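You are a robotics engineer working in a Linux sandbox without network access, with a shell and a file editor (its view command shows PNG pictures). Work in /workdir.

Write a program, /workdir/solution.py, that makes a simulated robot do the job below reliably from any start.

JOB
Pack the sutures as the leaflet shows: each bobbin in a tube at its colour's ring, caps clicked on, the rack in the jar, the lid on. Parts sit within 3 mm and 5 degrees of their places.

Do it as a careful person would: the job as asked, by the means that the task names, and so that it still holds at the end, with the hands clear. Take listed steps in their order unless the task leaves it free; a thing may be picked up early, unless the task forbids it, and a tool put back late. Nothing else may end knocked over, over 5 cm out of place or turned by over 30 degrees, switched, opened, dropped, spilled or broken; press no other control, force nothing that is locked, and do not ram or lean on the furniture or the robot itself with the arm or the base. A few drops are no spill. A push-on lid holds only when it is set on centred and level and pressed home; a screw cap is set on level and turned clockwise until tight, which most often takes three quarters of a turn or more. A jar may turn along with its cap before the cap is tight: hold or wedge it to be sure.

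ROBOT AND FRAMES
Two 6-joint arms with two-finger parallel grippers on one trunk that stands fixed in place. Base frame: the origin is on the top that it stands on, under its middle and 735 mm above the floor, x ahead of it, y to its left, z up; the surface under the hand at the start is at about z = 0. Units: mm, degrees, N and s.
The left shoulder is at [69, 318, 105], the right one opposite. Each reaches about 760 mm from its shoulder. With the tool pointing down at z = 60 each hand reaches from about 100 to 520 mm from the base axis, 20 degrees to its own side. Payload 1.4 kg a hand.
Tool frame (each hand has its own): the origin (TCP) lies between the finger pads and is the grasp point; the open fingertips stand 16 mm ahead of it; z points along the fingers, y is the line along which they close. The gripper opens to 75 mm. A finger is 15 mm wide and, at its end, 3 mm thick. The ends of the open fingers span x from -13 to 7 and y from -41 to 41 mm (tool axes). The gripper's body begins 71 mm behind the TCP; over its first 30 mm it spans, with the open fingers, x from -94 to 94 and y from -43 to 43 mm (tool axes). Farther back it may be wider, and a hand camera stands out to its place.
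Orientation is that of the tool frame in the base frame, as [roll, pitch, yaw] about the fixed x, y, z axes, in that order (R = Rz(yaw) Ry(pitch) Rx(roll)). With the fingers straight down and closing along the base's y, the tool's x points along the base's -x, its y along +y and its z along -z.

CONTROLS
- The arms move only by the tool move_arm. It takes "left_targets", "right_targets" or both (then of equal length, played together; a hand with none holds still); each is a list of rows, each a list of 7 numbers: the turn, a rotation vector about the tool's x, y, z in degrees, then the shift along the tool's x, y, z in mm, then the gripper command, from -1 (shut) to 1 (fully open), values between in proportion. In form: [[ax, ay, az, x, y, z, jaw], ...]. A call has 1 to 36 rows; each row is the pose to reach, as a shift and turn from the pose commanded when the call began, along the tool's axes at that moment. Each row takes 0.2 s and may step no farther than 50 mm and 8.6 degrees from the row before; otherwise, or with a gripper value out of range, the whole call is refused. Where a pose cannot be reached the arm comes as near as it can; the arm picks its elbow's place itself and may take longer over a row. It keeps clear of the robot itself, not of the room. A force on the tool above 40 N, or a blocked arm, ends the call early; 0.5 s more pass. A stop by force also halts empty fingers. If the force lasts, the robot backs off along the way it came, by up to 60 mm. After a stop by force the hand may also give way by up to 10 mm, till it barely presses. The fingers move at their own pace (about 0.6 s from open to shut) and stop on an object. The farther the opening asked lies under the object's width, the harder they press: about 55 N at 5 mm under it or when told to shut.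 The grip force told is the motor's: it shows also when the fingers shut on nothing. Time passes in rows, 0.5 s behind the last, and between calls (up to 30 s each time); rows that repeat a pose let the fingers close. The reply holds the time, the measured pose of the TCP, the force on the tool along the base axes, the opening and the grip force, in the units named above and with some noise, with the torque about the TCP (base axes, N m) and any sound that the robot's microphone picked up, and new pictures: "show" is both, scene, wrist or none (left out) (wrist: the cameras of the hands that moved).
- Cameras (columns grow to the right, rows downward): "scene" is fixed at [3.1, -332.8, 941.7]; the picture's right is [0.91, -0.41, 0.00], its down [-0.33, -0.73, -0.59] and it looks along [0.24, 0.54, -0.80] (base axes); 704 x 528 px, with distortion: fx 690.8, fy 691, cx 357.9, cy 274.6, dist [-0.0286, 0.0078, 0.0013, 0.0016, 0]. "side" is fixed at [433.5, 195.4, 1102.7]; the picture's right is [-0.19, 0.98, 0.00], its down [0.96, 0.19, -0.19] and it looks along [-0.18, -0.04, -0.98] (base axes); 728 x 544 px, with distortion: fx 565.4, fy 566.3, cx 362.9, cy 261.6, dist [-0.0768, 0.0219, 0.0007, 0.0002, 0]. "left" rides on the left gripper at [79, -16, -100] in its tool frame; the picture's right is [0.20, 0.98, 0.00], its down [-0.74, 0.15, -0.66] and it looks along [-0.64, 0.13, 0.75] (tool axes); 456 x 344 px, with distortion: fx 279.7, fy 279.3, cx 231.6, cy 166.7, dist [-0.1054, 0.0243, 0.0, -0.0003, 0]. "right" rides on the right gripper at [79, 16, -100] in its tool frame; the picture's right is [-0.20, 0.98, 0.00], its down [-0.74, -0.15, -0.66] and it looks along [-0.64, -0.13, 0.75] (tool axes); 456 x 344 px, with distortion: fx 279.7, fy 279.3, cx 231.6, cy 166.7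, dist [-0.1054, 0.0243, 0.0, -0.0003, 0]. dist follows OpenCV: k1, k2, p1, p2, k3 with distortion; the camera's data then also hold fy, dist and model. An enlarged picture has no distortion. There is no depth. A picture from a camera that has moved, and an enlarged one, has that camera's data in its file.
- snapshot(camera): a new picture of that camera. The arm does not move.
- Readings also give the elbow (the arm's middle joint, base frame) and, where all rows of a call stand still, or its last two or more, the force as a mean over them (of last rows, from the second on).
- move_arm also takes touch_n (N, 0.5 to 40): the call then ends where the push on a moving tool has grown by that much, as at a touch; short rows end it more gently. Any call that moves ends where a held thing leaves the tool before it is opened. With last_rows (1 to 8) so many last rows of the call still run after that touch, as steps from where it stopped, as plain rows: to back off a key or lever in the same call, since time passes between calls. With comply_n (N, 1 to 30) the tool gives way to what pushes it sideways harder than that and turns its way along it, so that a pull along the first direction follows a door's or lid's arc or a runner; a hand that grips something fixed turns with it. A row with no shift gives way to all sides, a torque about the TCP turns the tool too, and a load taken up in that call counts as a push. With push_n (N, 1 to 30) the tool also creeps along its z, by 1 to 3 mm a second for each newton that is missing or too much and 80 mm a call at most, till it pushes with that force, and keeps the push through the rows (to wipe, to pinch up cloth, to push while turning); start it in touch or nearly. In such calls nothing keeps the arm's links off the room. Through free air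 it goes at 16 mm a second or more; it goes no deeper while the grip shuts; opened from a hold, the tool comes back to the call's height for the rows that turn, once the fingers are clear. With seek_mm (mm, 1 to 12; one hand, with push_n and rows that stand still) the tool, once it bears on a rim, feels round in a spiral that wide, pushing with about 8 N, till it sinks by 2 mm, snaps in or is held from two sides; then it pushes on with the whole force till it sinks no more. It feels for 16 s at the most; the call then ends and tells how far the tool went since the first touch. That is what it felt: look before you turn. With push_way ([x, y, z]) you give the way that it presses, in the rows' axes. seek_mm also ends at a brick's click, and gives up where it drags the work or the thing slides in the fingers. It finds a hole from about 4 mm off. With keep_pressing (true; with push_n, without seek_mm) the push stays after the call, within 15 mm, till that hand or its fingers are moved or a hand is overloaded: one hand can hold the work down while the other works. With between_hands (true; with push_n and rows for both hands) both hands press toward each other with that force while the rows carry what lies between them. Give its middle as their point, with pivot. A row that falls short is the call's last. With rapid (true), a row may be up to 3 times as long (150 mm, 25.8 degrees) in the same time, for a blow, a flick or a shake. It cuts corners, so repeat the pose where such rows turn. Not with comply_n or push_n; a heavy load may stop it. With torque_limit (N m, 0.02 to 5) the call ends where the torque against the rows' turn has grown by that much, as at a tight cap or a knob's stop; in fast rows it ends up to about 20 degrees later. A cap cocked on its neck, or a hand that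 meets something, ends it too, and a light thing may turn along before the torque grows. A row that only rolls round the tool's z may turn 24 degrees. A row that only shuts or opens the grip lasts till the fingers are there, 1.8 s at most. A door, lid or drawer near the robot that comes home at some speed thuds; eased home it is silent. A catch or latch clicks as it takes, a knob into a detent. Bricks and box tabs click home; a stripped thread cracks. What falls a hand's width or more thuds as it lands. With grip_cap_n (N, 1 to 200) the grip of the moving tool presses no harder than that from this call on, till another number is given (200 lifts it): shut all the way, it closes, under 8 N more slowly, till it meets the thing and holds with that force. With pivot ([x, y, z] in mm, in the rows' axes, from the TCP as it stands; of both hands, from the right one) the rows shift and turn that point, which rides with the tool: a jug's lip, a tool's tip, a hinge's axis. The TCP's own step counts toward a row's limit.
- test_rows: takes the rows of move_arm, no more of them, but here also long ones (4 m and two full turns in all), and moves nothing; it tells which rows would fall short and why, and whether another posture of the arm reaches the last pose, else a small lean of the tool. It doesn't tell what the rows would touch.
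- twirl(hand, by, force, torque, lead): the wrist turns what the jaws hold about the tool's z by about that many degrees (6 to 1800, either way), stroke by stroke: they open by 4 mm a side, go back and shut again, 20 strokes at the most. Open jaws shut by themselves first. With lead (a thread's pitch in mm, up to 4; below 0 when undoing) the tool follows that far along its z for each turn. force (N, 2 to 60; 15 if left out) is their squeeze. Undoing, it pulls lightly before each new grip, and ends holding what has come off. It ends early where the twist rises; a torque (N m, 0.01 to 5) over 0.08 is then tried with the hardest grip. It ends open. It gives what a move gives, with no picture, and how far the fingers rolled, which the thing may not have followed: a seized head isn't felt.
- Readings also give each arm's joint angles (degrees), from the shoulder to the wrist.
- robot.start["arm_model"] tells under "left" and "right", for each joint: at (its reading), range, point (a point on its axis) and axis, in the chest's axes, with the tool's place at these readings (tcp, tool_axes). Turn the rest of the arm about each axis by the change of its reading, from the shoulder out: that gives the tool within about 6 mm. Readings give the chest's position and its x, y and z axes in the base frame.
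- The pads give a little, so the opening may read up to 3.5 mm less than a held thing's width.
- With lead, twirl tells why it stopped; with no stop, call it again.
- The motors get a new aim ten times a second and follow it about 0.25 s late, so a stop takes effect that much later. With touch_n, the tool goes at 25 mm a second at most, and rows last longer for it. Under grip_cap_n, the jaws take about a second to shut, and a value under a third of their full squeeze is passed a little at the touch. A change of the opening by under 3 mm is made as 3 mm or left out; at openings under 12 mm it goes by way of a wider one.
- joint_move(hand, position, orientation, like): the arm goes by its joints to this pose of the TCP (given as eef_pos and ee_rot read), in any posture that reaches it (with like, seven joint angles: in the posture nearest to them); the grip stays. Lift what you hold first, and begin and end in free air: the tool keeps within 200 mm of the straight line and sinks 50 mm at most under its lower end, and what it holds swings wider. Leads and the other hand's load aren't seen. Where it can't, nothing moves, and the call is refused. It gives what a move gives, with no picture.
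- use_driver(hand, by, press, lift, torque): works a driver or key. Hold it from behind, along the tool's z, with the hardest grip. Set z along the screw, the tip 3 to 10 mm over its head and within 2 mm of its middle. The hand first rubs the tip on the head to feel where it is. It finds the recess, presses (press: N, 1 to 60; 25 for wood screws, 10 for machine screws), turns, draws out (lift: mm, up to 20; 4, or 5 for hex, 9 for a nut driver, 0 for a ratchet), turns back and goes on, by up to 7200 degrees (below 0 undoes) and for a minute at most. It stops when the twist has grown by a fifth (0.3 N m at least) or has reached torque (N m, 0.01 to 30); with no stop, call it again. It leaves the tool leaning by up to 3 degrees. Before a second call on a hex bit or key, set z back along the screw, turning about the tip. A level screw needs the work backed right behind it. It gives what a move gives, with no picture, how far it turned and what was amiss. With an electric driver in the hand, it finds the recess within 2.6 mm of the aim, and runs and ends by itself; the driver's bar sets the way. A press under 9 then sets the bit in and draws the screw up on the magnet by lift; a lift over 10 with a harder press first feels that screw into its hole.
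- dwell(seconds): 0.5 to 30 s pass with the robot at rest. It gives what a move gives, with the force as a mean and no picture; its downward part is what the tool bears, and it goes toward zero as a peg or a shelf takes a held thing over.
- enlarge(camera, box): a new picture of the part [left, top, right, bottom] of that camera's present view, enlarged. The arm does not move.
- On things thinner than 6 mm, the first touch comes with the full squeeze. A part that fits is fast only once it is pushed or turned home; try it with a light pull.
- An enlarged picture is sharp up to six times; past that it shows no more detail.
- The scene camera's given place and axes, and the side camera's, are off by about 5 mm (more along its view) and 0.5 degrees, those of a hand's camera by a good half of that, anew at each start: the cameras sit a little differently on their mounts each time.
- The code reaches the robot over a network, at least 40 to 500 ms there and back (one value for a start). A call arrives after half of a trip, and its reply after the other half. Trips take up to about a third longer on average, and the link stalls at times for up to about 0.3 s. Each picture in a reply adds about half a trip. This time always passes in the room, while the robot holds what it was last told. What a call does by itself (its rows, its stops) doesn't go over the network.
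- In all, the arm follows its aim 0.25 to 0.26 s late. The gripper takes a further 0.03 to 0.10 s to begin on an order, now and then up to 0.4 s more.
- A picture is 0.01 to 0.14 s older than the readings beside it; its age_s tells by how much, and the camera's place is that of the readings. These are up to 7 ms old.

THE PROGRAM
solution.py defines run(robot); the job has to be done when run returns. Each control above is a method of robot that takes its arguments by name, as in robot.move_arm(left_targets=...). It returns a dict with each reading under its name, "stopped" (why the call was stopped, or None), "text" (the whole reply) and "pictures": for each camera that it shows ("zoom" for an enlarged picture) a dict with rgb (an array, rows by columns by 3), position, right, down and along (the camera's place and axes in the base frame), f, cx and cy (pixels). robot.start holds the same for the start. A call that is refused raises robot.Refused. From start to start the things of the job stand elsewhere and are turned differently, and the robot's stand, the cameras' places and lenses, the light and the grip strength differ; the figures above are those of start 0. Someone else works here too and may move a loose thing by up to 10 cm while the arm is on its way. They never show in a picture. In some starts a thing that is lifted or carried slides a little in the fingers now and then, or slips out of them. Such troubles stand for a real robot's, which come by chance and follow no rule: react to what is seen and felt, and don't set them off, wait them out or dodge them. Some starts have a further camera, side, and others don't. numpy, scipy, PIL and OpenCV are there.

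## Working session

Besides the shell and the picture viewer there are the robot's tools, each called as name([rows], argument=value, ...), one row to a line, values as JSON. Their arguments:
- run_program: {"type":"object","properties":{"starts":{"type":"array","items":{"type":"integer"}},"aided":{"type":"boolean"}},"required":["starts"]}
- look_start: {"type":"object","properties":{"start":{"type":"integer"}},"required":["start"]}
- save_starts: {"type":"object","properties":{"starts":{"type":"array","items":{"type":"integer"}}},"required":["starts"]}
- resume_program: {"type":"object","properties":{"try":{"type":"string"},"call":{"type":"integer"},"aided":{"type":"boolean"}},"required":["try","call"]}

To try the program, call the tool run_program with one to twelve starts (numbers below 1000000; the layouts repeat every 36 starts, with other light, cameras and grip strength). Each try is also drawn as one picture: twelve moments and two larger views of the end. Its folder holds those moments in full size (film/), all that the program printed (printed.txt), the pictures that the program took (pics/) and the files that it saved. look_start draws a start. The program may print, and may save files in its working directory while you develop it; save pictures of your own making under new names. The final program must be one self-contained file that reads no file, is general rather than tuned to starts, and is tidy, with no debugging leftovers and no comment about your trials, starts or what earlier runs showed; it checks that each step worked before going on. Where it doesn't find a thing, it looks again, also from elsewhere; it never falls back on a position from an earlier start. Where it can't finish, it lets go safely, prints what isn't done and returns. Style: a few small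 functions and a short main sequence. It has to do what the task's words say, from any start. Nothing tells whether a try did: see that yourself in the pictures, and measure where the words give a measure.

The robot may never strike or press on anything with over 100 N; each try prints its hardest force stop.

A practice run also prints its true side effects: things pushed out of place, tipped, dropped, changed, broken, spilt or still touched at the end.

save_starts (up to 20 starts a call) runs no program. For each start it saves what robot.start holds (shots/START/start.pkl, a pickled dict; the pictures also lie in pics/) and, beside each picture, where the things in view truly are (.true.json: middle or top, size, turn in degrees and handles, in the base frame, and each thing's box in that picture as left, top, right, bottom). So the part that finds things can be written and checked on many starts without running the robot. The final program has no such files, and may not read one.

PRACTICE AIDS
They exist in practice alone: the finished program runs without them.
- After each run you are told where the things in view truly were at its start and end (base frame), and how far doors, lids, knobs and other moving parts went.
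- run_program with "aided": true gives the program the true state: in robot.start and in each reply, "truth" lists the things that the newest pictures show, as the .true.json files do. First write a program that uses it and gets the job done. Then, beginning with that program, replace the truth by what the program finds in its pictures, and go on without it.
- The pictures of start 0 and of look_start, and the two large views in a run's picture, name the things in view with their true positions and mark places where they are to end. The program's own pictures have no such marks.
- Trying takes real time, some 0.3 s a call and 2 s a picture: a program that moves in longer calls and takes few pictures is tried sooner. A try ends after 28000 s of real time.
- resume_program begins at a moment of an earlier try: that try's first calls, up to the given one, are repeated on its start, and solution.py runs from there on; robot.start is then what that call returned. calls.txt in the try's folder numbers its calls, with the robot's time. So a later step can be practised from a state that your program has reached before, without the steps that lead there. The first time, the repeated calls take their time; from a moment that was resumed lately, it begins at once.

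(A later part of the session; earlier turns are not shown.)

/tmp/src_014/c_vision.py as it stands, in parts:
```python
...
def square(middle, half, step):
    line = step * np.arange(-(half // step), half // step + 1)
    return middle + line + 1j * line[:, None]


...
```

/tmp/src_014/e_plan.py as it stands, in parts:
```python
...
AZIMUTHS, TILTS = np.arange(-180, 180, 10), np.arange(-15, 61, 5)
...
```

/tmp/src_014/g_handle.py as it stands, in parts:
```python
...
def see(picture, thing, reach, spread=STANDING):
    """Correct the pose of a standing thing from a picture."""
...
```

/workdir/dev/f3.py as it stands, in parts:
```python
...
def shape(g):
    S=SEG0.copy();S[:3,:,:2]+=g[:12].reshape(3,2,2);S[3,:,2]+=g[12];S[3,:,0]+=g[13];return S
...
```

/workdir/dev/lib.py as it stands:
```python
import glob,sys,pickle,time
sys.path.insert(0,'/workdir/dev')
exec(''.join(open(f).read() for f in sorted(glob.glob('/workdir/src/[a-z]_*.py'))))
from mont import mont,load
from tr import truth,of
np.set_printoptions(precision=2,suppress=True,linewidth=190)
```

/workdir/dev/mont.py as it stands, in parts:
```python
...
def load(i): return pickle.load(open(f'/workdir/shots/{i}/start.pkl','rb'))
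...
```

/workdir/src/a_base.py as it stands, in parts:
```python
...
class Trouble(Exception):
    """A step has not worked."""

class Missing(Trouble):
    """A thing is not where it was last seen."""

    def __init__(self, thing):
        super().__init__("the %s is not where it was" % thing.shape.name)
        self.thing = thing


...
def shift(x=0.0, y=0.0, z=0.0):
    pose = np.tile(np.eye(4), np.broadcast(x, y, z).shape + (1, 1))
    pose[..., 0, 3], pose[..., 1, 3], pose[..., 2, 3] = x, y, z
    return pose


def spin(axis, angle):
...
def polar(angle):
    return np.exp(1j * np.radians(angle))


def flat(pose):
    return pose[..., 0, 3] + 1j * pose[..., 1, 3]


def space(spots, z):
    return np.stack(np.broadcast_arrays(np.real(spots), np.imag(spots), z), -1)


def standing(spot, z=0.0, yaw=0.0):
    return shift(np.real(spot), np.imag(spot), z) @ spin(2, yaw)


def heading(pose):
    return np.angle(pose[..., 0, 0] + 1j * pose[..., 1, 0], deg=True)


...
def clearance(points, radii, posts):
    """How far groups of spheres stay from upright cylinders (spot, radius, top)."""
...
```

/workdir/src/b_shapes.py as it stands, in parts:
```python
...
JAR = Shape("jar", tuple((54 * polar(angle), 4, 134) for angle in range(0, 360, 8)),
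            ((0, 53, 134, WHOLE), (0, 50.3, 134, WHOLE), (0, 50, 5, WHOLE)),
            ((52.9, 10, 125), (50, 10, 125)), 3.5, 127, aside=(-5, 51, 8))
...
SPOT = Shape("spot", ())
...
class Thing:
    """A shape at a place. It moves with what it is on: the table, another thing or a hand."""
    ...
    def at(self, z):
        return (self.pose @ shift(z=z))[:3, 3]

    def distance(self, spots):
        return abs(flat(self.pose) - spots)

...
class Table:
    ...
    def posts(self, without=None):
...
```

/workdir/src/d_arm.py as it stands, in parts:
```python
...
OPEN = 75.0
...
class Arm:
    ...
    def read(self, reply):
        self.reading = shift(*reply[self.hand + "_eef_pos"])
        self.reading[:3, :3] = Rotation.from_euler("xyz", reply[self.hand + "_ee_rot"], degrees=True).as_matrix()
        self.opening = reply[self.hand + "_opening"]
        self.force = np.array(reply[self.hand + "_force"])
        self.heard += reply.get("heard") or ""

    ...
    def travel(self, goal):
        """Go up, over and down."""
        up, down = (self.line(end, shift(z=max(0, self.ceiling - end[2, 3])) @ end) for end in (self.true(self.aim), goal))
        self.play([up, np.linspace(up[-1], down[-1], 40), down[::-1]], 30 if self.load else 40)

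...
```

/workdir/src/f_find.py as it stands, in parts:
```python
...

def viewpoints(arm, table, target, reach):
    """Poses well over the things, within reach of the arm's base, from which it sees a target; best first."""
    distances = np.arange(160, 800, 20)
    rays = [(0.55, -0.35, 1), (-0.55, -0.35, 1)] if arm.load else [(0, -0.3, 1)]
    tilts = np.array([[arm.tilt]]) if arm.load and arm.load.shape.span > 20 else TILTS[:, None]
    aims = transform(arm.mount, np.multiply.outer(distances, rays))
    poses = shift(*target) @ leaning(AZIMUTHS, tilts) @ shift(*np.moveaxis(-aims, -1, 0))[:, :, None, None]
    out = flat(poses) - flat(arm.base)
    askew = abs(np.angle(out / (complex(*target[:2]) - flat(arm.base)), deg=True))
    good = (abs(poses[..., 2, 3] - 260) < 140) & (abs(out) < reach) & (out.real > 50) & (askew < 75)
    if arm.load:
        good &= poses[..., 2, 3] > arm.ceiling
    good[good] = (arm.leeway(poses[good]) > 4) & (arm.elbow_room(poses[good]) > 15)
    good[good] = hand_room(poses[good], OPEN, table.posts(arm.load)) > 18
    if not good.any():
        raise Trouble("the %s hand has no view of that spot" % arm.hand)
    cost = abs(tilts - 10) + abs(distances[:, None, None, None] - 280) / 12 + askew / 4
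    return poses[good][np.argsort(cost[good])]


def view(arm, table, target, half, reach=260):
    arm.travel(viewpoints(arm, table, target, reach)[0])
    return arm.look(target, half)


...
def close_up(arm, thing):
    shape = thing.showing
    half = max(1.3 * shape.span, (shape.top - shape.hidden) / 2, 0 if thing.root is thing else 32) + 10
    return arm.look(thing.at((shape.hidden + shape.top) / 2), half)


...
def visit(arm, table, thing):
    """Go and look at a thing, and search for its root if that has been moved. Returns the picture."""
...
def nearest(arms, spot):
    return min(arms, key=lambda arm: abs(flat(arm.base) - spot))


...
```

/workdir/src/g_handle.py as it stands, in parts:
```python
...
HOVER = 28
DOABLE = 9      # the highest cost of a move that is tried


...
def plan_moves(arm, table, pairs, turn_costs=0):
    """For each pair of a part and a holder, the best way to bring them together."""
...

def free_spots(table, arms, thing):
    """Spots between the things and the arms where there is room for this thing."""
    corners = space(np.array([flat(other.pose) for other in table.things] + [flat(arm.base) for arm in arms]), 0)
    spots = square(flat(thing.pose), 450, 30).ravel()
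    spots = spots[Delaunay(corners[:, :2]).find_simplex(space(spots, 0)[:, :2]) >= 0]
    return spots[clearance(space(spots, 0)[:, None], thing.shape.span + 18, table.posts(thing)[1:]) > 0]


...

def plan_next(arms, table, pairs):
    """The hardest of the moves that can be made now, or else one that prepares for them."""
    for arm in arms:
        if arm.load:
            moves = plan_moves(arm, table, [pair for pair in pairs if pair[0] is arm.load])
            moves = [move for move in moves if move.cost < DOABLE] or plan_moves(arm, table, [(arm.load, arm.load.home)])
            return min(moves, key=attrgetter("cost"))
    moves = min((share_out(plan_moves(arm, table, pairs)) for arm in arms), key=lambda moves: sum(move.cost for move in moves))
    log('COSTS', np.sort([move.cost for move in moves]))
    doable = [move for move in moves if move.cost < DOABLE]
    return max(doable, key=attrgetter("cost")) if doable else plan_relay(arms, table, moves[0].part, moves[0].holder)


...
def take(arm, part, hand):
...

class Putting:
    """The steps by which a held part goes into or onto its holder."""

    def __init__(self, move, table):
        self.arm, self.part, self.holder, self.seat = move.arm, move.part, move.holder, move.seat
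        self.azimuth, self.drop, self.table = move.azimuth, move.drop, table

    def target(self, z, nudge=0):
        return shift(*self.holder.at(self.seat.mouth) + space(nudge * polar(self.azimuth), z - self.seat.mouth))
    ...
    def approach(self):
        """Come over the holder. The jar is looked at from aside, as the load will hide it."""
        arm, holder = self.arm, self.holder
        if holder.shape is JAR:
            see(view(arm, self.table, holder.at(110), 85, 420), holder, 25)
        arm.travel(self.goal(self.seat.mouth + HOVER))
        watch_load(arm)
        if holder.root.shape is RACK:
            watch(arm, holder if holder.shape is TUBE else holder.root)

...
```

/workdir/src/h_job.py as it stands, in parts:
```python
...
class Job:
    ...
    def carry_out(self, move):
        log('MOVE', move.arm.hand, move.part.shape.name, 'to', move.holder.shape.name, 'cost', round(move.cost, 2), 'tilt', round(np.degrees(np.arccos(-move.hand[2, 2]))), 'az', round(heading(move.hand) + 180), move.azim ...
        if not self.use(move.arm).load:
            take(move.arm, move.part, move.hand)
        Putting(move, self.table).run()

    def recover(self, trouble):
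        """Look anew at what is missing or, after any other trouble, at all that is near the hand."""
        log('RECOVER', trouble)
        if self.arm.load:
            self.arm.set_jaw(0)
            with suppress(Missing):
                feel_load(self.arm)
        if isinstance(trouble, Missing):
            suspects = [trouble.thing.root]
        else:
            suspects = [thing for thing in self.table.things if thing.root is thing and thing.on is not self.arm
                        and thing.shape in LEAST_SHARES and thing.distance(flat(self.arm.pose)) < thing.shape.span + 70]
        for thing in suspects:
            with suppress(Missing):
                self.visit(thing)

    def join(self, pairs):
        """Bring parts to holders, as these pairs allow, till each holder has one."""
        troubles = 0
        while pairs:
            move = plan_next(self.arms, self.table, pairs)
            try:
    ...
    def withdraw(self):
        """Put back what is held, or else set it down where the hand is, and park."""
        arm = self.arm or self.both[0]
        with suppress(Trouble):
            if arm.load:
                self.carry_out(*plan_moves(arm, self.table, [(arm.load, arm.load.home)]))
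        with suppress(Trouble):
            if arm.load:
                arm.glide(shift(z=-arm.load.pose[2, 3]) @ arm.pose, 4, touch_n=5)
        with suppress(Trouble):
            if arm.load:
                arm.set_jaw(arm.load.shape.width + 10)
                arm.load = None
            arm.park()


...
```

```bash
cd /workdir; python - <<'EOF'
def sub(path, old, new, count=1):
    s=open(path).read(); assert s.count(old)>=1, (path, old); open(path,'w').write(s.replace(old,new,count))
F,G,H,A=[f'/workdir/src/{n}.py' for n in('f_find','g_handle','h_job','a_base')]
sub(F,'''    rays = [(0.55, -0.35, 1), (-0.55, -0.35, 1)] if arm.load else [(0, -0.3, 1)]
''','''    rays, off_centre = RAYS[bool(arm.load):, :3], RAYS[bool(arm.load):, 3]
''')
sub(F,'''    cost = abs(tilts - 10) + abs(distances[:, None, None, None] - 280) / 12 + askew / 4
''','''    cost = abs(tilts - 10) + abs(distances[:, None, None, None] - 280) / 12 + askew / 4 + off_centre[:, None, None]
''')
sub(F,'''

def viewpoints(''','''# Where in a picture a target may lie, and at what cost. A load hides the first.
RAYS = np.array([(0, -0.3, 1, 0), (0.55, -0.35, 1, 100), (-0.55, -0.35, 1, 100), (0.6, -0.5, 1, 150), (-0.6, -0.5, 1, 150)])


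def viewpoints(''')
sub(F,'''    return poses[good][np.argsort(cost[good])]''','''    order = np.argsort(cost[good])
    return poses[good][order][cost[good][order] < cost[good].min() + 50]''')
sub(F,'''raise Trouble("the %s hand has no view of that spot" % arm.hand)''','''raise NoView("the %s hand has no view of a spot" % arm.hand)''')
sub(A,'''class Missing(''','''class NoView(Trouble):
    """A hand's camera cannot be brought to see a spot."""


class Missing(''')
s=open(G).read()
a,b=s.index('def free_spots'),s.index('def plan_next')
s=s[:a]+'''def free_spots(table, arms, thing, base):
    """Spots between the things and the arms with room for this thing; those handiest from a base first."""
    corners = space(np.array([flat(other.pose) for other in table.things] + [flat(arm.base) for arm in arms]), 0)
    spots = square(flat(thing.pose), 450, 35).ravel()
    gaps = clearance(space(spots, 0)[:, None], thing.shape.span, table.posts(thing)[1:])
    good = (gaps > 15) & (Delaunay(corners[:, :2]).find_simplex(space(spots, 0)[:, :2]) >= 0)
    unhandy = abs(abs(spots - base) - HANDY) + 0.3 * thing.distance(spots) - np.minimum(gaps, 60)
    return spots[good][np.argsort(unhandy[good])]


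def plan_relay(arms, table, part, holder):
    """A move that sets the part, or what it is to go into, down where one arm can bring them together."""
    arm = nearest(arms, flat((holder if holder.shape is JAR else part).pose))
    base = flat(arm.base)
    thing = max((thing for thing in (holder.root, part) if thing.root is thing), key=lambda thing: abs(thing.distance(base) - HANDY))
    start = thing.pose
    turn = np.angle((base - flat(start)) / (flat(holder.pose) - flat(start)), deg=True) if thing in holder.holders else 0
    pairs = [(thing, Thing(SPOT, table, standing(spot))) for spot in free_spots(table, arms, thing, base)[:25]]
    moves = plan_moves(nearest(arms, flat(start)), table, pairs, 0.5 * abs(polar(AZIMUTHS - AZIMUTHS[:, None]) - polar(turn)))
    for rank, move in enumerate(moves):
        thing.pose = move.holder.pose @ spin(2, heading(start) + move.azimuth + 180 - heading(move.hand))
        move.cost += plan_moves(arm, table, [(part, holder)])[0].cost + rank / 20
    thing.pose = start
    moves = [move for move in moves if move.cost < DOABLE]
    if not moves:
        raise Trouble("the %s is out of reach" % thing.shape.name)
    return min(moves, key=attrgetter("cost"))


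'''+s[b:]
s=s.replace('''DOABLE = 9      # the highest cost of a move that is tried
''','''DOABLE = 7      # the highest cost of a move that is tried
HANDY = 380     # the distance from its base at which an arm works best
''')
open(G,'w').write(s)
sub(G,'''        if holder.shape is JAR:
            see(view(arm, self.table, holder.at(110), 85, 420), holder, 25)
''','''        if holder.shape is JAR:
            with suppress(NoView):
                see(view(arm, self.table, holder.at(110), 85, 420), holder, 25)
''')
sub(H,'''        if not self.use(move.arm).load:
            take(move.arm, move.part, move.hand)
''','''        arm = self.use(move.arm)
        if not arm.load:
            if move.holder.shape is JAR:
                preview(move)
            take(arm, move.part, move.hand)
''')
sub(G,'''class Putting:''','''def preview(move):
    """Measure the jar from the pose that is to serve it, where the arm's remaining errors are the same."""
    turn = spin(2, move.azimuth + 180 - heading(move.hand))
    move.arm.jaw = OPEN
    move.arm.travel(shift(*move.holder.at(JAR.top + 40)) @ turn @ move.hand)
    see(close_up(move.arm, move.holder), move.holder, 25)


class Putting:''')
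sub(H,'''        for thing in suspects:
            with suppress(Missing):
                self.visit(thing)
''','''        for thing in suspects:
            try:
                self.visit(thing)
            except Trouble:
                if not self.arm.load:
                    raise
                self.put_back()
                self.visit(thing)
''')
sub(H,'''    def recover(self''','''    def put_back(self):
        arm = self.arm
        self.carry_out(*plan_moves(arm, self.table, [(arm.load, arm.load.home)]))

    def recover(self''')
sub(H,'''                self.carry_out(*plan_moves(arm, self.table, [(arm.load, arm.load.home)]))
        with''','''                self.put_back()
        with''')
EOF
cd dev; (python fake.py 0 14 26 27 10 15 > /tmp/pa.txt 2>&1 & python fake.py 4 24 30 21 20 29 > /tmp/pb.txt 2>&1; wait); cat /tmp/pa.txt /tmp/pb.txt | cut -c1-400
```

```text
0  254 17 s ['right full rack to jar cost 0.38 tilt 35', 'right lid to jar cost 0.03 tilt 25'] []
14  273 16 s ['right rack to spot cost 1.55 tilt 25', 'right jar to spot cost 2.28 tilt 60', 'right full rack to jar cost 0.24 tilt 30', 'right lid to jar cost 0.02 tilt 20'] []
26  263 14 s ['right jar to spot cost 2.65 tilt 60', 'right full rack to jar cost 0.33 tilt 30', 'right lid to jar cost 0.04 tilt 25'] []
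27  263 16 s ['right tube to ring cost 5.16 tilt 15', 'right jar to spot cost 1.99 tilt 40', 'right full rack to jar cost 1.26 tilt 35', 'right lid to jar cost 0.1 tilt 25'] []
10  254 17 s ['right full rack to jar cost 0.45 tilt 35', 'right lid to jar cost 0.03 tilt 25'] []
15  254 15 s ['right full rack to jar cost 0.38 tilt 35', 'right lid to jar cost 0.33 tilt 40'] []
4  254 15 s ['right full rack to jar cost 2.23 tilt 45', 'right lid to jar cost 0.03 tilt 25'] []
24  252 13 s ['right full rack to jar cost 1.8 tilt 45', 'right lid to jar cost 0.19 tilt 35'] []
30  263 15 s ['right jar to spot cost 1.4 tilt 40', 'right full rack to jar cost 0.99 tilt 40', 'right lid to jar cost 0.09 tilt 30'] []
21  254 20 s ['right full rack to jar cost 0.23 tilt 30', 'right lid to jar cost 0.01 tilt 20'] []
20  253 18 s ['right full rack to jar cost 0.24 tilt 30', 'right lid to jar cost 0.02 tilt 20'] []
29  254 16 s ['right full rack to jar cost 1.88 tilt 45', 'right lid to jar cost 0.12 tilt 30'] []
```

```bash
cd /workdir && ls -la . src dev && cat build.sh && wc -l src/*.py && cat dev/debug.py
```

```text
.:
total 100
drwxr-xr-x  9 agent agent  4096 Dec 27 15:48 .
drwxr-xr-x 22 root  root   4096 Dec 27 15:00 ..
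-rwxr-xr-x  1 agent agent   212 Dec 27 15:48 build.sh
drwxr-xr-x  2 agent agent  4096 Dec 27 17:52 dev
drwxr-xr-x  2 agent agent  4096 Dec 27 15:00 pics
drwxr-xr-x 41 agent agent  4096 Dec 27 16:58 runs
drwxr-xr-x 57 agent agent  4096 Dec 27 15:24 shots
-rw-r--r--  1 agent agent 53514 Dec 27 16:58 solution.py
drwxr-xr-x  2 agent agent  4096 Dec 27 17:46 src
drwxr-xr-x  3 agent agent  4096 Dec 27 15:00 start0
drwxr-xr-x  2 agent agent  4096 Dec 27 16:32 view

dev:
total 59424
drwxr-xr-x 2 agent agent     4096 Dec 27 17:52 .
drwxr-xr-x 9 agent agent     4096 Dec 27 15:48 ..
-rw-r--r-- 1 agent agent     5416 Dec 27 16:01 c_vision_old.txt
-rw-r--r-- 1 agent agent     2788 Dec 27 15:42 d1.py
-rw-r--r-- 1 agent agent     1084 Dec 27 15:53 d2.py
-rw-r--r-- 1 agent agent     1144 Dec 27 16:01 d3.py
-rw-r--r-- 1 agent agent     4361 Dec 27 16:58 debug.py
-rw-r--r-- 1 agent agent     2401 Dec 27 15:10 exp_lib.py
-rw-r--r-- 1 agent agent     1478 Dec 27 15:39 f1.py
-rw-r--r-- 1 agent agent     2083 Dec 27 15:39 f2.py
-rw-r--r-- 1 agent agent     2849 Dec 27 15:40 f3.py
-rw-r--r-- 1 agent agent     3209 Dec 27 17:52 fake.py
-rw-r--r-- 1 agent agent     4704 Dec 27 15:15 fitlib.py
-rw-r--r-- 1 agent agent     1465 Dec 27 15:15 g1.py
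-rw-r--r-- 1 agent agent 59450791 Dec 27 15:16 g2.pkl
-rw-r--r-- 1 agent agent     1356 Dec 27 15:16 g2.py
-rw-r--r-- 1 agent agent     1328 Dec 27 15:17 g3.py
-rw-r--r-- 1 agent agent     2103 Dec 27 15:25 g4.py
-rw-r--r-- 1 agent agent     2826 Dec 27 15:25 g5.py
-rw-r--r-- 1 agent agent  1151337 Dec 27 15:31 g6.pkl
-rw-r--r-- 1 agent agent     1256 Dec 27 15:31 g6.py
-rw-r--r-- 1 agent agent     3409 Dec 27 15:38 g7.py
-rw-r--r-- 1 agent agent      327 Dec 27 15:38 g8.py
-rw-r--r-- 1 agent agent      941 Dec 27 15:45 g9.py
-rw-r--r-- 1 agent agent     3801 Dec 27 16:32 h1.py
-rw-r--r-- 1 agent agent      828 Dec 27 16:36 h2.py
-rw-r--r-- 1 agent agent     1587 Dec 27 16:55 h3.py
-rw-r--r-- 1 agent agent     1427 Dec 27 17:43 h4.py
-rw-r--r-- 1 agent agent     2106 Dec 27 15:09 kin.py
-rw-r--r-- 1 agent agent      872 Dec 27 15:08 kin0.py
-rw-r--r-- 1 agent agent     1204 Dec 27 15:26 kin_part.py
-rw-r--r-- 1 agent agent      258 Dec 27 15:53 lib.py
-rw-r--r-- 1 agent agent      854 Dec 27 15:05 mont.py
-rw-r--r-- 1 agent agent     2066 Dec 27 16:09 p1.py
-rw-r--r-- 1 agent agent      791 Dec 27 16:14 p2.py
-rw-r--r-- 1 agent agent     1671 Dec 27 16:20 p3.py
-rw-r--r-- 1 agent agent     1541 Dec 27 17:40 p4.py
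-rw-r--r-- 1 agent agent      777 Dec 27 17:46 p5.py
-rw-r--r-- 1 agent agent      680 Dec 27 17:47 p6.py
-rw-r--r-- 1 agent agent      356 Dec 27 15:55 s1.py
-rw-r--r-- 1 agent agent      528 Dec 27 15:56 s2.py
-rw-r--r-- 1 agent agent     1376 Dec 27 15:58 s3.py
-rw-r--r-- 1 agent agent      643 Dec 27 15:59 s4.py
-rw-r--r-- 1 agent agent      961 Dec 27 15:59 s5.py
-rw-r--r-- 1 agent agent      270 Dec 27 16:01 s6.py
-rw-r--r-- 1 agent agent     1538 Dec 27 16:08 s7.py
-rwxr-xr-x 1 agent agent      516 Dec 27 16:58 sum.sh
-rw-r--r-- 1 agent agent      934 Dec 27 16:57 t1.py
-rw-r--r-- 1 agent agent      641 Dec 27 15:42 tr.py
-rw-r--r-- 1 agent agent      624 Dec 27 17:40 u1.py
-rw-r--r-- 1 agent agent      968 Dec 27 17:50 u2.py
-rw-r--r-- 1 agent agent     1374 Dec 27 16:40 v1.py
-rw-r--r-- 1 agent agent      333 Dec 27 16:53 v2.py
-rw-r--r-- 1 agent agent     1092 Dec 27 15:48 x1.py
-rw-r--r-- 1 agent agent      409 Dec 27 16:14 x2.py
-rw-r--r-- 1 agent agent     5116 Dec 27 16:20 x3.py
-rw-r--r-- 1 agent agent     1827 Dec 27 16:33 x4.py

src:
total 84
drwxr-xr-x 2 agent agent  4096 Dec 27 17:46 .
drwxr-xr-x 9 agent agent  4096 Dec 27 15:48 ..
-rw-r--r-- 1 agent agent  5511 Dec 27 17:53 a_base.py
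-rw-r--r-- 1 agent agent  8438 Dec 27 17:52 b_shapes.py
-rw-r--r-- 1 agent agent  6906 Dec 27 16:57 c_vision.py
-rw-r--r-- 1 agent agent  7286 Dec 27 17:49 d_arm.py
-rw-r--r-- 1 agent agent  1654 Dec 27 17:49 e_plan.py
-rw-r--r-- 1 agent agent  9678 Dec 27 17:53 f_find.py
-rw-r--r-- 1 agent agent 13535 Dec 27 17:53 g_handle.py
-rw-r--r-- 1 agent agent  6758 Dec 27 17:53 h_job.py
#!/bin/bash
# usage: build.sh [extra files appended after the program]
cd /workdir; cat src/[a-z]_*.py "$@" > solution.py; python -c "import ast;ast.parse(open('/workdir/solution.py').read())"; wc -l solution.py
  150 src/a_base.py
  187 src/b_shapes.py
  133 src/c_vision.py
  150 src/d_arm.py
   34 src/e_plan.py
  207 src/f_find.py
  304 src/g_handle.py
  169 src/h_job.py
 1334 total


# ================================================================ debugging wrapper (dev only)
import pickle, time, traceback, os
np.set_printoptions(precision=2, suppress=True, linewidth=200)
LOG = open('log.txt', 'w', buffering=1)
STATE = dict(n=0, clock=0, truth={}, fits=[], shots={})
def log(*a): print(f"[{STATE['n']:3d} {STATE['clock']:6.1f}]", *a, file=LOG)
class Spy:
    def __init__(self, robot): self._r = robot
    def __getattr__(self, name):
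        f = getattr(self._r, name)
        if name not in ('move_arm', 'enlarge', 'test_rows', 'dwell', 'snapshot', 'joint_move'): return f
        def call(**kw):
            r = f(**kw); STATE['n'] += 1; STATE['clock'] = r.get('clock', STATE['clock'])
            if r.get('truth'): STATE['truth'] = r['truth']
            for t in r.get('truth') or []:
                if t['name'] in ('tube rack', 'soaking jar', 'steel lid'):
                    old = STATE.setdefault('last', {}).get(t['name'])
                    if old and norm(np.subtract(old['centre'], t['centre'])) > 3: log('TRUTH MOVED', t['name'], old['centre'], '->', t['centre'], 'yaw', old.get('yaw'), t.get('yaw'), 'tilt', t.get('tilt'))
                    if not old or norm(np.subtract(old['centre'], t['centre'])) > 3: STATE['last'][t['name']] = t
            if name == 'enlarge':
                r['pictures']['zoom']['id'] = STATE['n']; STATE['shots'][STATE['n']] = dict(r['pictures']['zoom'], truth=r.get('truth'), rgb=cv2.imencode('.png', r['pictures']['zoom']['rgb'])[1])
            if name == 'move_arm':
                h = 'left' if 'left_targets' in kw else 'right'; rows = kw[h + '_targets']
                extra = {k: v for k, v in r.items() if not k.startswith(('left', 'right', 'chest')) and k not in ('pictures', 'text', 'clock', 'truth', 'stops so far') and not k.startswith('stopped in') and v}
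                log(f"   {h[0]} {len(rows):2d}rows last{np.array(rows[-1])[3:]} pos{np.array(r[h+'_eef_pos'])} F{np.array(r[h+'_force'])} open {r[h+'_opening']} gf {r[h+'_gripper_force']}",
                    {k: v for k, v in kw.items() if 'targets' not in k} or '', extra or '')
            return r
        return call
def wrap(owner, name, after):
    f = getattr(owner, name) if owner else globals()[name]
    def g(*a, **k):
        try: r = f(*a, **k)
        except Trouble as e:
            log(name, 'TROUBLE', e); raise
        after(r, *a, **k); return r
    setattr(owner, name, g) if owner else globals().__setitem__(name, g)
def after_fit(r, pic, shape, start, spread, pivot=np.eye(4), widths=None):
    name = getattr(shape, 'name', 'fingers')
    STATE['fits'].append(dict(id=pic.shot.get('id'), camera=pic.camera, name=name, hidden=getattr(shape, 'hidden', 0), start=start, spread=spread, pivot=pivot, pose=r[0], share=r[1]))
    tr = ''
    T = [t for t in (STATE['shots'].get(pic.shot.get('id'), {}).get('truth') or []) if t['name'].endswith(name.split()[-1]) and 'block' not in name]
    if T and pic.camera[2, 3] != 0:
        c = (r[0] @ shift(z=shape.top / 2))[:3, 3]; t = min(T, key=lambda t: norm(c - t['centre']))
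        if name != 'cap' or norm(c - t['centre']) < 20: tr = f"TRUTH-fit{np.round(t['centre'] - c, 1)} tilt {t.get('tilt')}"
    log(f" fit {name} pic{pic.shot.get('id')} share {r[1]:.2f} at{r[0][:3,3].round(1)} lean{np.degrees(r[0][:2,2]).round(1)} moved{to_motion(inv(start@pivot)@r[0]@pivot).round(1)}", tr)
wrap(Picture, 'fit', after_fit)
wrap(Picture, '__init__', lambda r, pic, shot, camera: STATE.setdefault('cams', {}).__setitem__(shot.get('id'), camera))
wrap(None, 'solve_errors', lambda r, arm, views: log(' errors', len(views), 'rack', r[0][:2, 3], 'worst', round(r[1], 1), 'offsets', arm.offsets))
_sightings = sightings
def sightings(pictures, shape, grid, taken=()):
    found = list(_sightings(pictures, shape, grid, taken))
    if not (shape is RACK and grid.size < 20000): log(' sightings', shape.name, 'pics', [p.shot.get('id') for p in pictures][:3], len(pictures), ' '.join(f'{m:.2f}@{flat(p):.0f}' for m, p in found))
    return iter(found)
_run = run
def run(robot):
    t0 = time.time()
    try: _run(Spy(robot))
    except Exception: log(traceback.format_exc()); print(traceback.format_exc().splitlines()[-1][-200:])
    log('done; real', round(time.time() - t0), 'cpu', round(time.process_time()))
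    pickle.dump(STATE, open('state.pkl', 'wb'))
```

```bash
cd /workdir && cat src/a_*.py src/b_*.py
```

```text
"""Packs the sutures: tubes into the rack, bobbins by ring colour, caps on, rack into the jar, lid on.

Lengths are in mm and angles in degrees. Poses are 4 x 4 matrices; points of the table plane and of
pictures are complex numbers.
"""
from contextlib import suppress
from dataclasses import dataclass, replace
from itertools import chain, product
from operator import attrgetter, itemgetter

import cv2
import numpy as np
from numpy.linalg import inv, norm
from scipy.ndimage import maximum_filter
from scipy.optimize import least_squares, linear_sum_assignment
from scipy.spatial import Delaunay
from scipy.spatial.transform import Rotation


class Trouble(Exception):
    """A step has not worked."""


class NoView(Trouble):
    """A hand's camera cannot be brought to see a spot."""


class Missing(Trouble):
    """A thing is not where it was last seen."""

    def __init__(self, thing):
        super().__init__("the %s is not where it was" % thing.shape.name)
        self.thing = thing


# ---------------------------------------------------------------- geometry

def shift(x=0.0, y=0.0, z=0.0):
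    pose = np.tile(np.eye(4), np.broadcast(x, y, z).shape + (1, 1))
    pose[..., 0, 3], pose[..., 1, 3], pose[..., 2, 3] = x, y, z
    return pose


def spin(axis, angle):
    i, j = (axis + 1) % 3, (axis + 2) % 3
    pose = np.tile(np.eye(4), np.shape(angle) + (1, 1))
    pose[..., i, i] = pose[..., j, j] = np.cos(np.radians(angle))
    pose[..., j, i] = np.sin(np.radians(angle))
    pose[..., i, j] = -pose[..., j, i]
    return pose


def to_pose(motion):
    """The pose of a shift and a rotation vector."""
    pose = shift(*motion[:3])
    pose[:3, :3] = cv2.Rodrigues(np.radians(motion[3:]))[0]
    return pose


def to_motion(pose):
    return np.concatenate([pose[..., :3, 3], Rotation.from_matrix(pose[..., :3, :3]).as_rotvec(degrees=True)], -1)


def displaced(pose, motion):
    """The pose shifted, and turned about its own origin, in the outer frame's axes."""
    origin = shift(*pose[:3, 3])
    return origin @ to_pose(motion) @ inv(origin) @ pose


def transform(pose, points):
    return points @ np.swapaxes(pose[..., :3, :3], -1, -2) + pose[..., None, :3, 3]


def polar(angle):
    return np.exp(1j * np.radians(angle))


def flat(pose):
    return pose[..., 0, 3] + 1j * pose[..., 1, 3]


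def space(spots, z):
    return np.stack(np.broadcast_arrays(np.real(spots), np.imag(spots), z), -1)


def standing(spot, z=0.0, yaw=0.0):
    return shift(np.real(spot), np.imag(spot), z) @ spin(2, yaw)


def heading(pose):
    return np.angle(pose[..., 0, 0] + 1j * pose[..., 1, 0], deg=True)


def leaning(azimuth, tilt):
    """A hand whose fingers point down and lean toward the azimuth, with its camera behind them."""
    return spin(2, azimuth) @ spin(1, 180 - np.asarray(tilt))


# ---------------------------------------------------------------- the arm's links

LINKS = ((2, (20, 0, 0)), (1, (0, 0, 264)), (1, (-60, 0, 245)), (1, (0, 0, 74)), (0, (0, 0, 0)), (2, (44, 0, 166.3)))
LOWEST = np.array([-140, -85, 24, -88, -88, -118])
HIGHEST = np.array([140, 115, 170, 88, 88, 118])
HOME = np.array([0, 25, 80, 75, 0, 0])


def forward(joints):
    pose = np.eye(4)
    for (axis, link), angle in zip(LINKS, np.moveaxis(joints, -1, 0)):
        pose = pose @ spin(axis, angle) @ shift(*link)
    return pose


def inverse(pose, stretch=516):
    """The joint angles for a tool pose, which is drawn in level where it lies beyond the arm's stretch."""
    wrist = pose[..., :3, 3] - pose[..., :3, :3] @ LINKS[5][1]
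    swing = np.degrees(np.arctan2(wrist[..., 1], wrist[..., 0]))
    hand = spin(2, -swing) @ pose
    pitch = np.arctan2(-hand[..., 0, 2], -hand[..., 2, 2]) + np.pi
    line = wrist[..., 2] + 1j * (np.hypot(wrist[..., 0], wrist[..., 1]) - 20) - 74 * np.exp(1j * pitch)
    line = line.real + 1j * np.minimum(line.imag, np.sqrt(np.maximum(stretch ** 2 - line.real ** 2, 0)))
    upper, fore = 264, 245 - 60j
    bend = np.arccos(np.clip((abs(line) ** 2 - upper ** 2 - abs(fore) ** 2) / (2 * upper * abs(fore)), -1, 1))
    shoulder = np.angle(line / (upper + abs(fore) * np.exp(1j * bend)))
    elbow = bend - np.angle(fore)
    return np.degrees(np.stack([np.radians(swing), shoulder, elbow, pitch - shoulder - elbow,
                                np.arcsin(np.clip(-hand[..., 1, 2], -1, 1)),
                                np.arctan2(hand[..., 1, 0], hand[..., 1, 1])], -1))


def hand_spheres(opening):
    """Spheres (x, y, z, radius) in the tool frame that outline the fingers, the hand and its camera."""
    z = np.r_[16:-56:-4.0]
    back = np.interp(-z, [-16, 40, 53], [-5, -55, -88])
    thickness = np.interp(-z, [-16, 10, 50], [3, 7, 27])
    fingers = [np.c_[x + 0 * z, side * (opening / 2 + out) + 0 * z, z, 0 * z]
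               for x in np.linspace(7, back, 5) for side in (1, -1) for out in (0, thickness)]
    body = [(x, y, -82, 22) for x in (0, -38, -75) for y in (-30, 30)] + [(-44, 0, z, 42) for z in (-120, -170)]
    return np.vstack(fingers + body + [(20, 0, -115, 16), (50, 0, -112, 20), (82, 8, -104, 24), (82, -8, -104, 24)])


def clearance(points, radii, posts):
    """How far groups of spheres stay from upright cylinders (spot, radius, top)."""
    spots, heights = points[..., 0] + 1j * points[..., 1], points[..., 2]
    least = np.full(spots.shape, 1e3)
    for spot, radius, top in posts:
        least = np.minimum(least, np.maximum(abs(spots - spot) - radius.real, heights - top.real))
    return (least - radii).min(-1)


# ---------------------------------------------------------------- the things

WHOLE, NEAR, FAR = (-180, 180), (-80, 80), (100, 260)
HOLES = 31.5 * polar(60 * np.arange(6))
ROW = 40 * (np.arange(6) - 2.5) + 0j
GRID = 52 * np.add.outer([-1, 0, 1], [-0.5j, 0.5j]).ravel()


@dataclass(frozen=True, eq=False)
class Shape:
    """A thing's form, described from the middle of its foot."""
    name: str
    posts: tuple            # upright cylinders (spot, radius, top) that hold all of it
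    rings: tuple = ()       # circular edges: (spot, radius, height, arc as seen from the camera)
    walls: tuple = ()       # round walls: (radius, from height, to height)
    width: float = 0.0      # between the fingers
    grip: float = 0.0       # height at which it is pinched
    lines: tuple = ()       # straight edges: (from, to, number of points)
    hidden: float = 0.0     # height up to which a holder hides it
    hides: float = -np.inf  # height up to which it hides what it holds
    aside: tuple = (0, 0, 0)    # of the pinch from its axis, along the tool's axes

    @property
    def top(self):
        return max([top for _, _, top in self.posts] + [z for _, _, z, _ in self.rings])

    @property
    def span(self):
        return max(abs(spot) + radius for spot, radius, _ in self.posts)

    def outline(self, eye):
        """Points on the edges that an eye at this place sees, and the edges' directions."""
        view = complex(eye[0], eye[1])
        points, directions = [], []
        for spot, radius, z, (first, last) in self.rings:
            count = int(np.clip(radius * 4, 24, 90) * (last - first) / 360)
            around = polar(np.angle(view - spot, deg=True) + np.linspace(first, last, count))
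            points.append(space(spot + radius * around, z))
            directions.append(space(1j * around, 0))
        for radius, low, high in self.walls:
            z = np.linspace(low, high, int(np.clip((high - low) / 1.5, 4, 30)))
            z = z[z > self.hidden]
            for side in (1, -1):
                angle = np.angle(view) + side * np.arccos(min(1, radius / abs(view)))
                points.append(space(radius * np.exp(1j * angle), z))
                directions.append(space(0 * z, 1))
        for first, last, count in self.lines:
            points.append(np.linspace(first, last, count))
            directions.append(np.tile(np.subtract(last, first) / norm(np.subtract(last, first)), (count, 1)))
        points, directions = np.vstack(points), np.vstack(directions)
        return points[points[:, 2] >= self.hidden], directions[points[:, 2] >= self.hidden]


def rings_at(spots, rings):
    return tuple((spot, *ring[1:]) for spot in spots for ring in rings)


def block(name, top, bore):
    return Shape(name, tuple((spot, 31, top) for spot in ROW), rings_at(ROW, [(0, bore, top, WHOLE)]), hides=top,
                 lines=[((-118, side, top), (118, side, top), 60) for side in (-22.5, 22.5)]
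                 + [((end, -20, top), (end, 20, top), 12) for end in (-120, 120)])


TUBE = Shape("tube", ((0, 8.5, 72),),
             ((0, 8.6, 72, WHOLE), (0, 6.7, 72, WHOLE), (0, 8.4, 1, NEAR), (0, 6.6, 3.5, WHOLE)),
             ((8.4, 3, 70), (6.6, 6, 66)), 17, 61)
BOBBIN = Shape("bobbin", ((0, 6, 60),), ((0, 4.6, 60, WHOLE), (0, 6, 58.5, WHOLE), (0, 6, 1.2, NEAR)),
               ((6, 2, 7), (5.67, 11, 48), (6, 52, 57)), 12, 50)
CAP = Shape("cap", ((0, 11.2, 16),), ((0, 10.3, 16, WHOLE), (0, 11.25, 14.85, WHOLE), (0, 11.2, 0, NEAR)),
            ((11.2, 1, 12),), 22.4, 11.5)
RING = Shape("ring", (), ((0, 14.55, 40, WHOLE), (0, 10.4, 40, WHOLE)), hides=40)
KNOB = ((0, 6, 118, WHOLE), (0, 8, 115.9, WHOLE), (0, 8, 100, NEAR))
RACK = Shape("rack", ((0, 47, 40), (0, 8, 118)), rings_at(HOLES, RING.rings) + KNOB + ((0, 47, 40, WHOLE),),
             ((8, 102, 115), (3.95, 45, 90)), 16, 109)
FULL_RACK = replace(RACK, name="full rack", walls=((8, 102, 115), (3.95, 80, 96)),
                    rings=rings_at(HOLES, [(0, 10.3, 82, WHOLE), (0, 14.55, 40, NEAR)]) + 2 * KNOB + ((0, 47, 40, NEAR),))
LID = Shape("lid", ((0, 55, 11), (0, 11, 38)), ((0, 55, 11, WHOLE), (0, 8, 38, WHOLE)), ((11, 23, 34),), 22, 28)
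JAR = Shape("jar", tuple((54 * polar(angle), 4, 134) for angle in range(0, 360, 8)),
            ((0, 53, 134, WHOLE), (0, 50.3, 134, WHOLE), (0, 50, 5, WHOLE)),
            ((52.9, 10, 125), (50, 10, 125)), 3.5, 127, aside=(-5, 51, 8))
TUBE_BLOCK, BOBBIN_BLOCK = block("block of tubes", 28, 9.6), block("block of bobbins", 26, 7.1)
TRAY = Shape("tray of caps", tuple((1.15 * spot, 42, 4) for spot in GRID))
SPOT = Shape("spot", ())
FINGERS = Shape("open fingers", (), hidden=-np.inf, lines=[
    (np.multiply(first, [1, side, 1]), np.multiply(last, [1, side, 1]), count) for side in (1, -1)
    for first, last, count in (((6.2, 40.67, 13), (6.2, 43.7, -4), 12), ((6.35, 44.45, -10), (6.3, 49.25, -22), 10),
                               ((-8, 37.2, 11.5), (-28.3, 38, -11), 14), ((6.9, 38.5, 14.4), (6.9, 39.7, 14.4), 3))])

# The share of its outline that shows a thing to be where it is looked for.
LEAST_SHARES = {TUBE: 0.3, BOBBIN: 0.35, CAP: 0.42, RACK: 0.34, FULL_RACK: 0.34, LID: 0.45, JAR: 0.28,
                TUBE_BLOCK: 0.45, BOBBIN_BLOCK: 0.38}


@dataclass(frozen=True)
class Sign:
    """How a thing is known from afar: by a mark in each of its slots."""
    mark: Shape
    z: float
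    slots: np.ndarray
    period: float           # of its symmetry
    least: float            # match that shows it to be there


MIDDLE = np.zeros(1)
SIGNS = {
    RACK: Sign(RING, 0, HOLES, 60, 0.5),
    BOBBIN_BLOCK: Sign(replace(BOBBIN, rings=((0, 6, 58.5, FAR), (0, 7, 21, NEAR)), hidden=20), 5, ROW, 180, 0.6),
    TRAY: Sign(CAP, 4, GRID, 180, 0.45),
    FULL_RACK: Sign(replace(CAP, rings=CAP.rings[1:2], walls=()), 66, HOLES, 60, 0.45),
    CAP: Sign(CAP, 2, MIDDLE, 1, 0.55),
    LID: Sign(LID, 0, MIDDLE, 1, 0.5),
    TUBE_BLOCK: Sign(replace(TUBE, rings=((0, 8.5, 72, WHOLE), (0, 9.6, 23, WHOLE)), walls=((8.4, 35, 70),)), 5, ROW, 180, 0.45),
    JAR: Sign(JAR, 0, MIDDLE, 1, 0.35),
}


class Thing:
    """A shape at a place. It moves with what it is on: the table, another thing or a hand."""

    def __init__(self, shape, on, local):
        self.shape, self.on, self.local = shape, on, local
        self.level = local[2, 3]        # the height at which it is known to stand
        self.colour = self.home = None

    @property
    def pose(self):
        return self.on.pose @ self.local

    @pose.setter
    def pose(self, pose):
        self.local = inv(self.on.pose) @ pose

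    @property
    def holders(self):
        """What it is on, and what that is on, down to the table or the hand."""
        return [self.on] + self.on.holders if isinstance(self.on, Thing) else []

    @property
    def root(self):
        """The loose thing that it is a part of."""
        return self.on.root if self.holders and self.on.shape not in (TRAY, JAR) else self

    @property
    def showing(self):
        """Its shape without what its holders hide."""
        sunk = [holder.shape.hides - (inv(holder.pose) @ self.pose)[2, 3] for holder in self.holders]
        return replace(self.shape, hidden=max([0, *sunk]))

    def at(self, z):
        return (self.pose @ shift(z=z))[:3, 3]

    def distance(self, spots):
        return abs(flat(self.pose) - spots)

    def leave_for(self, arm):
        self.home = Thing(SPOT, self.on, self.local)
        self.home.level = self.level
        self.local, self.on = inv(arm.pose) @ self.pose, arm

    def go_home(self):
        self.on, self.local, self.level = self.home.on, self.home.local, self.home.level


class Table:
    """All that is known to stand on the table."""
    pose = np.eye(4)

    def __init__(self):
        self.things = []

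    def add(self, shape, on, local):
        self.things.append(Thing(shape, on, local))
        return self.things[-1]

    def all(self, *shapes):
        return [thing for thing in self.things if thing.shape in shapes]

    def posts(self, without=None):
        posts = [(0, 1e4, 0), (0, 60, 900)]     # the table top and the robot's trunk
        for thing in self.things:
            if without not in (thing, *thing.holders):
                pose = thing.pose
                posts += [(flat(pose @ standing(spot)), radius, pose[2, 3] + top)
                          for spot, radius, top in thing.shape.posts]
        return np.array(posts)
```

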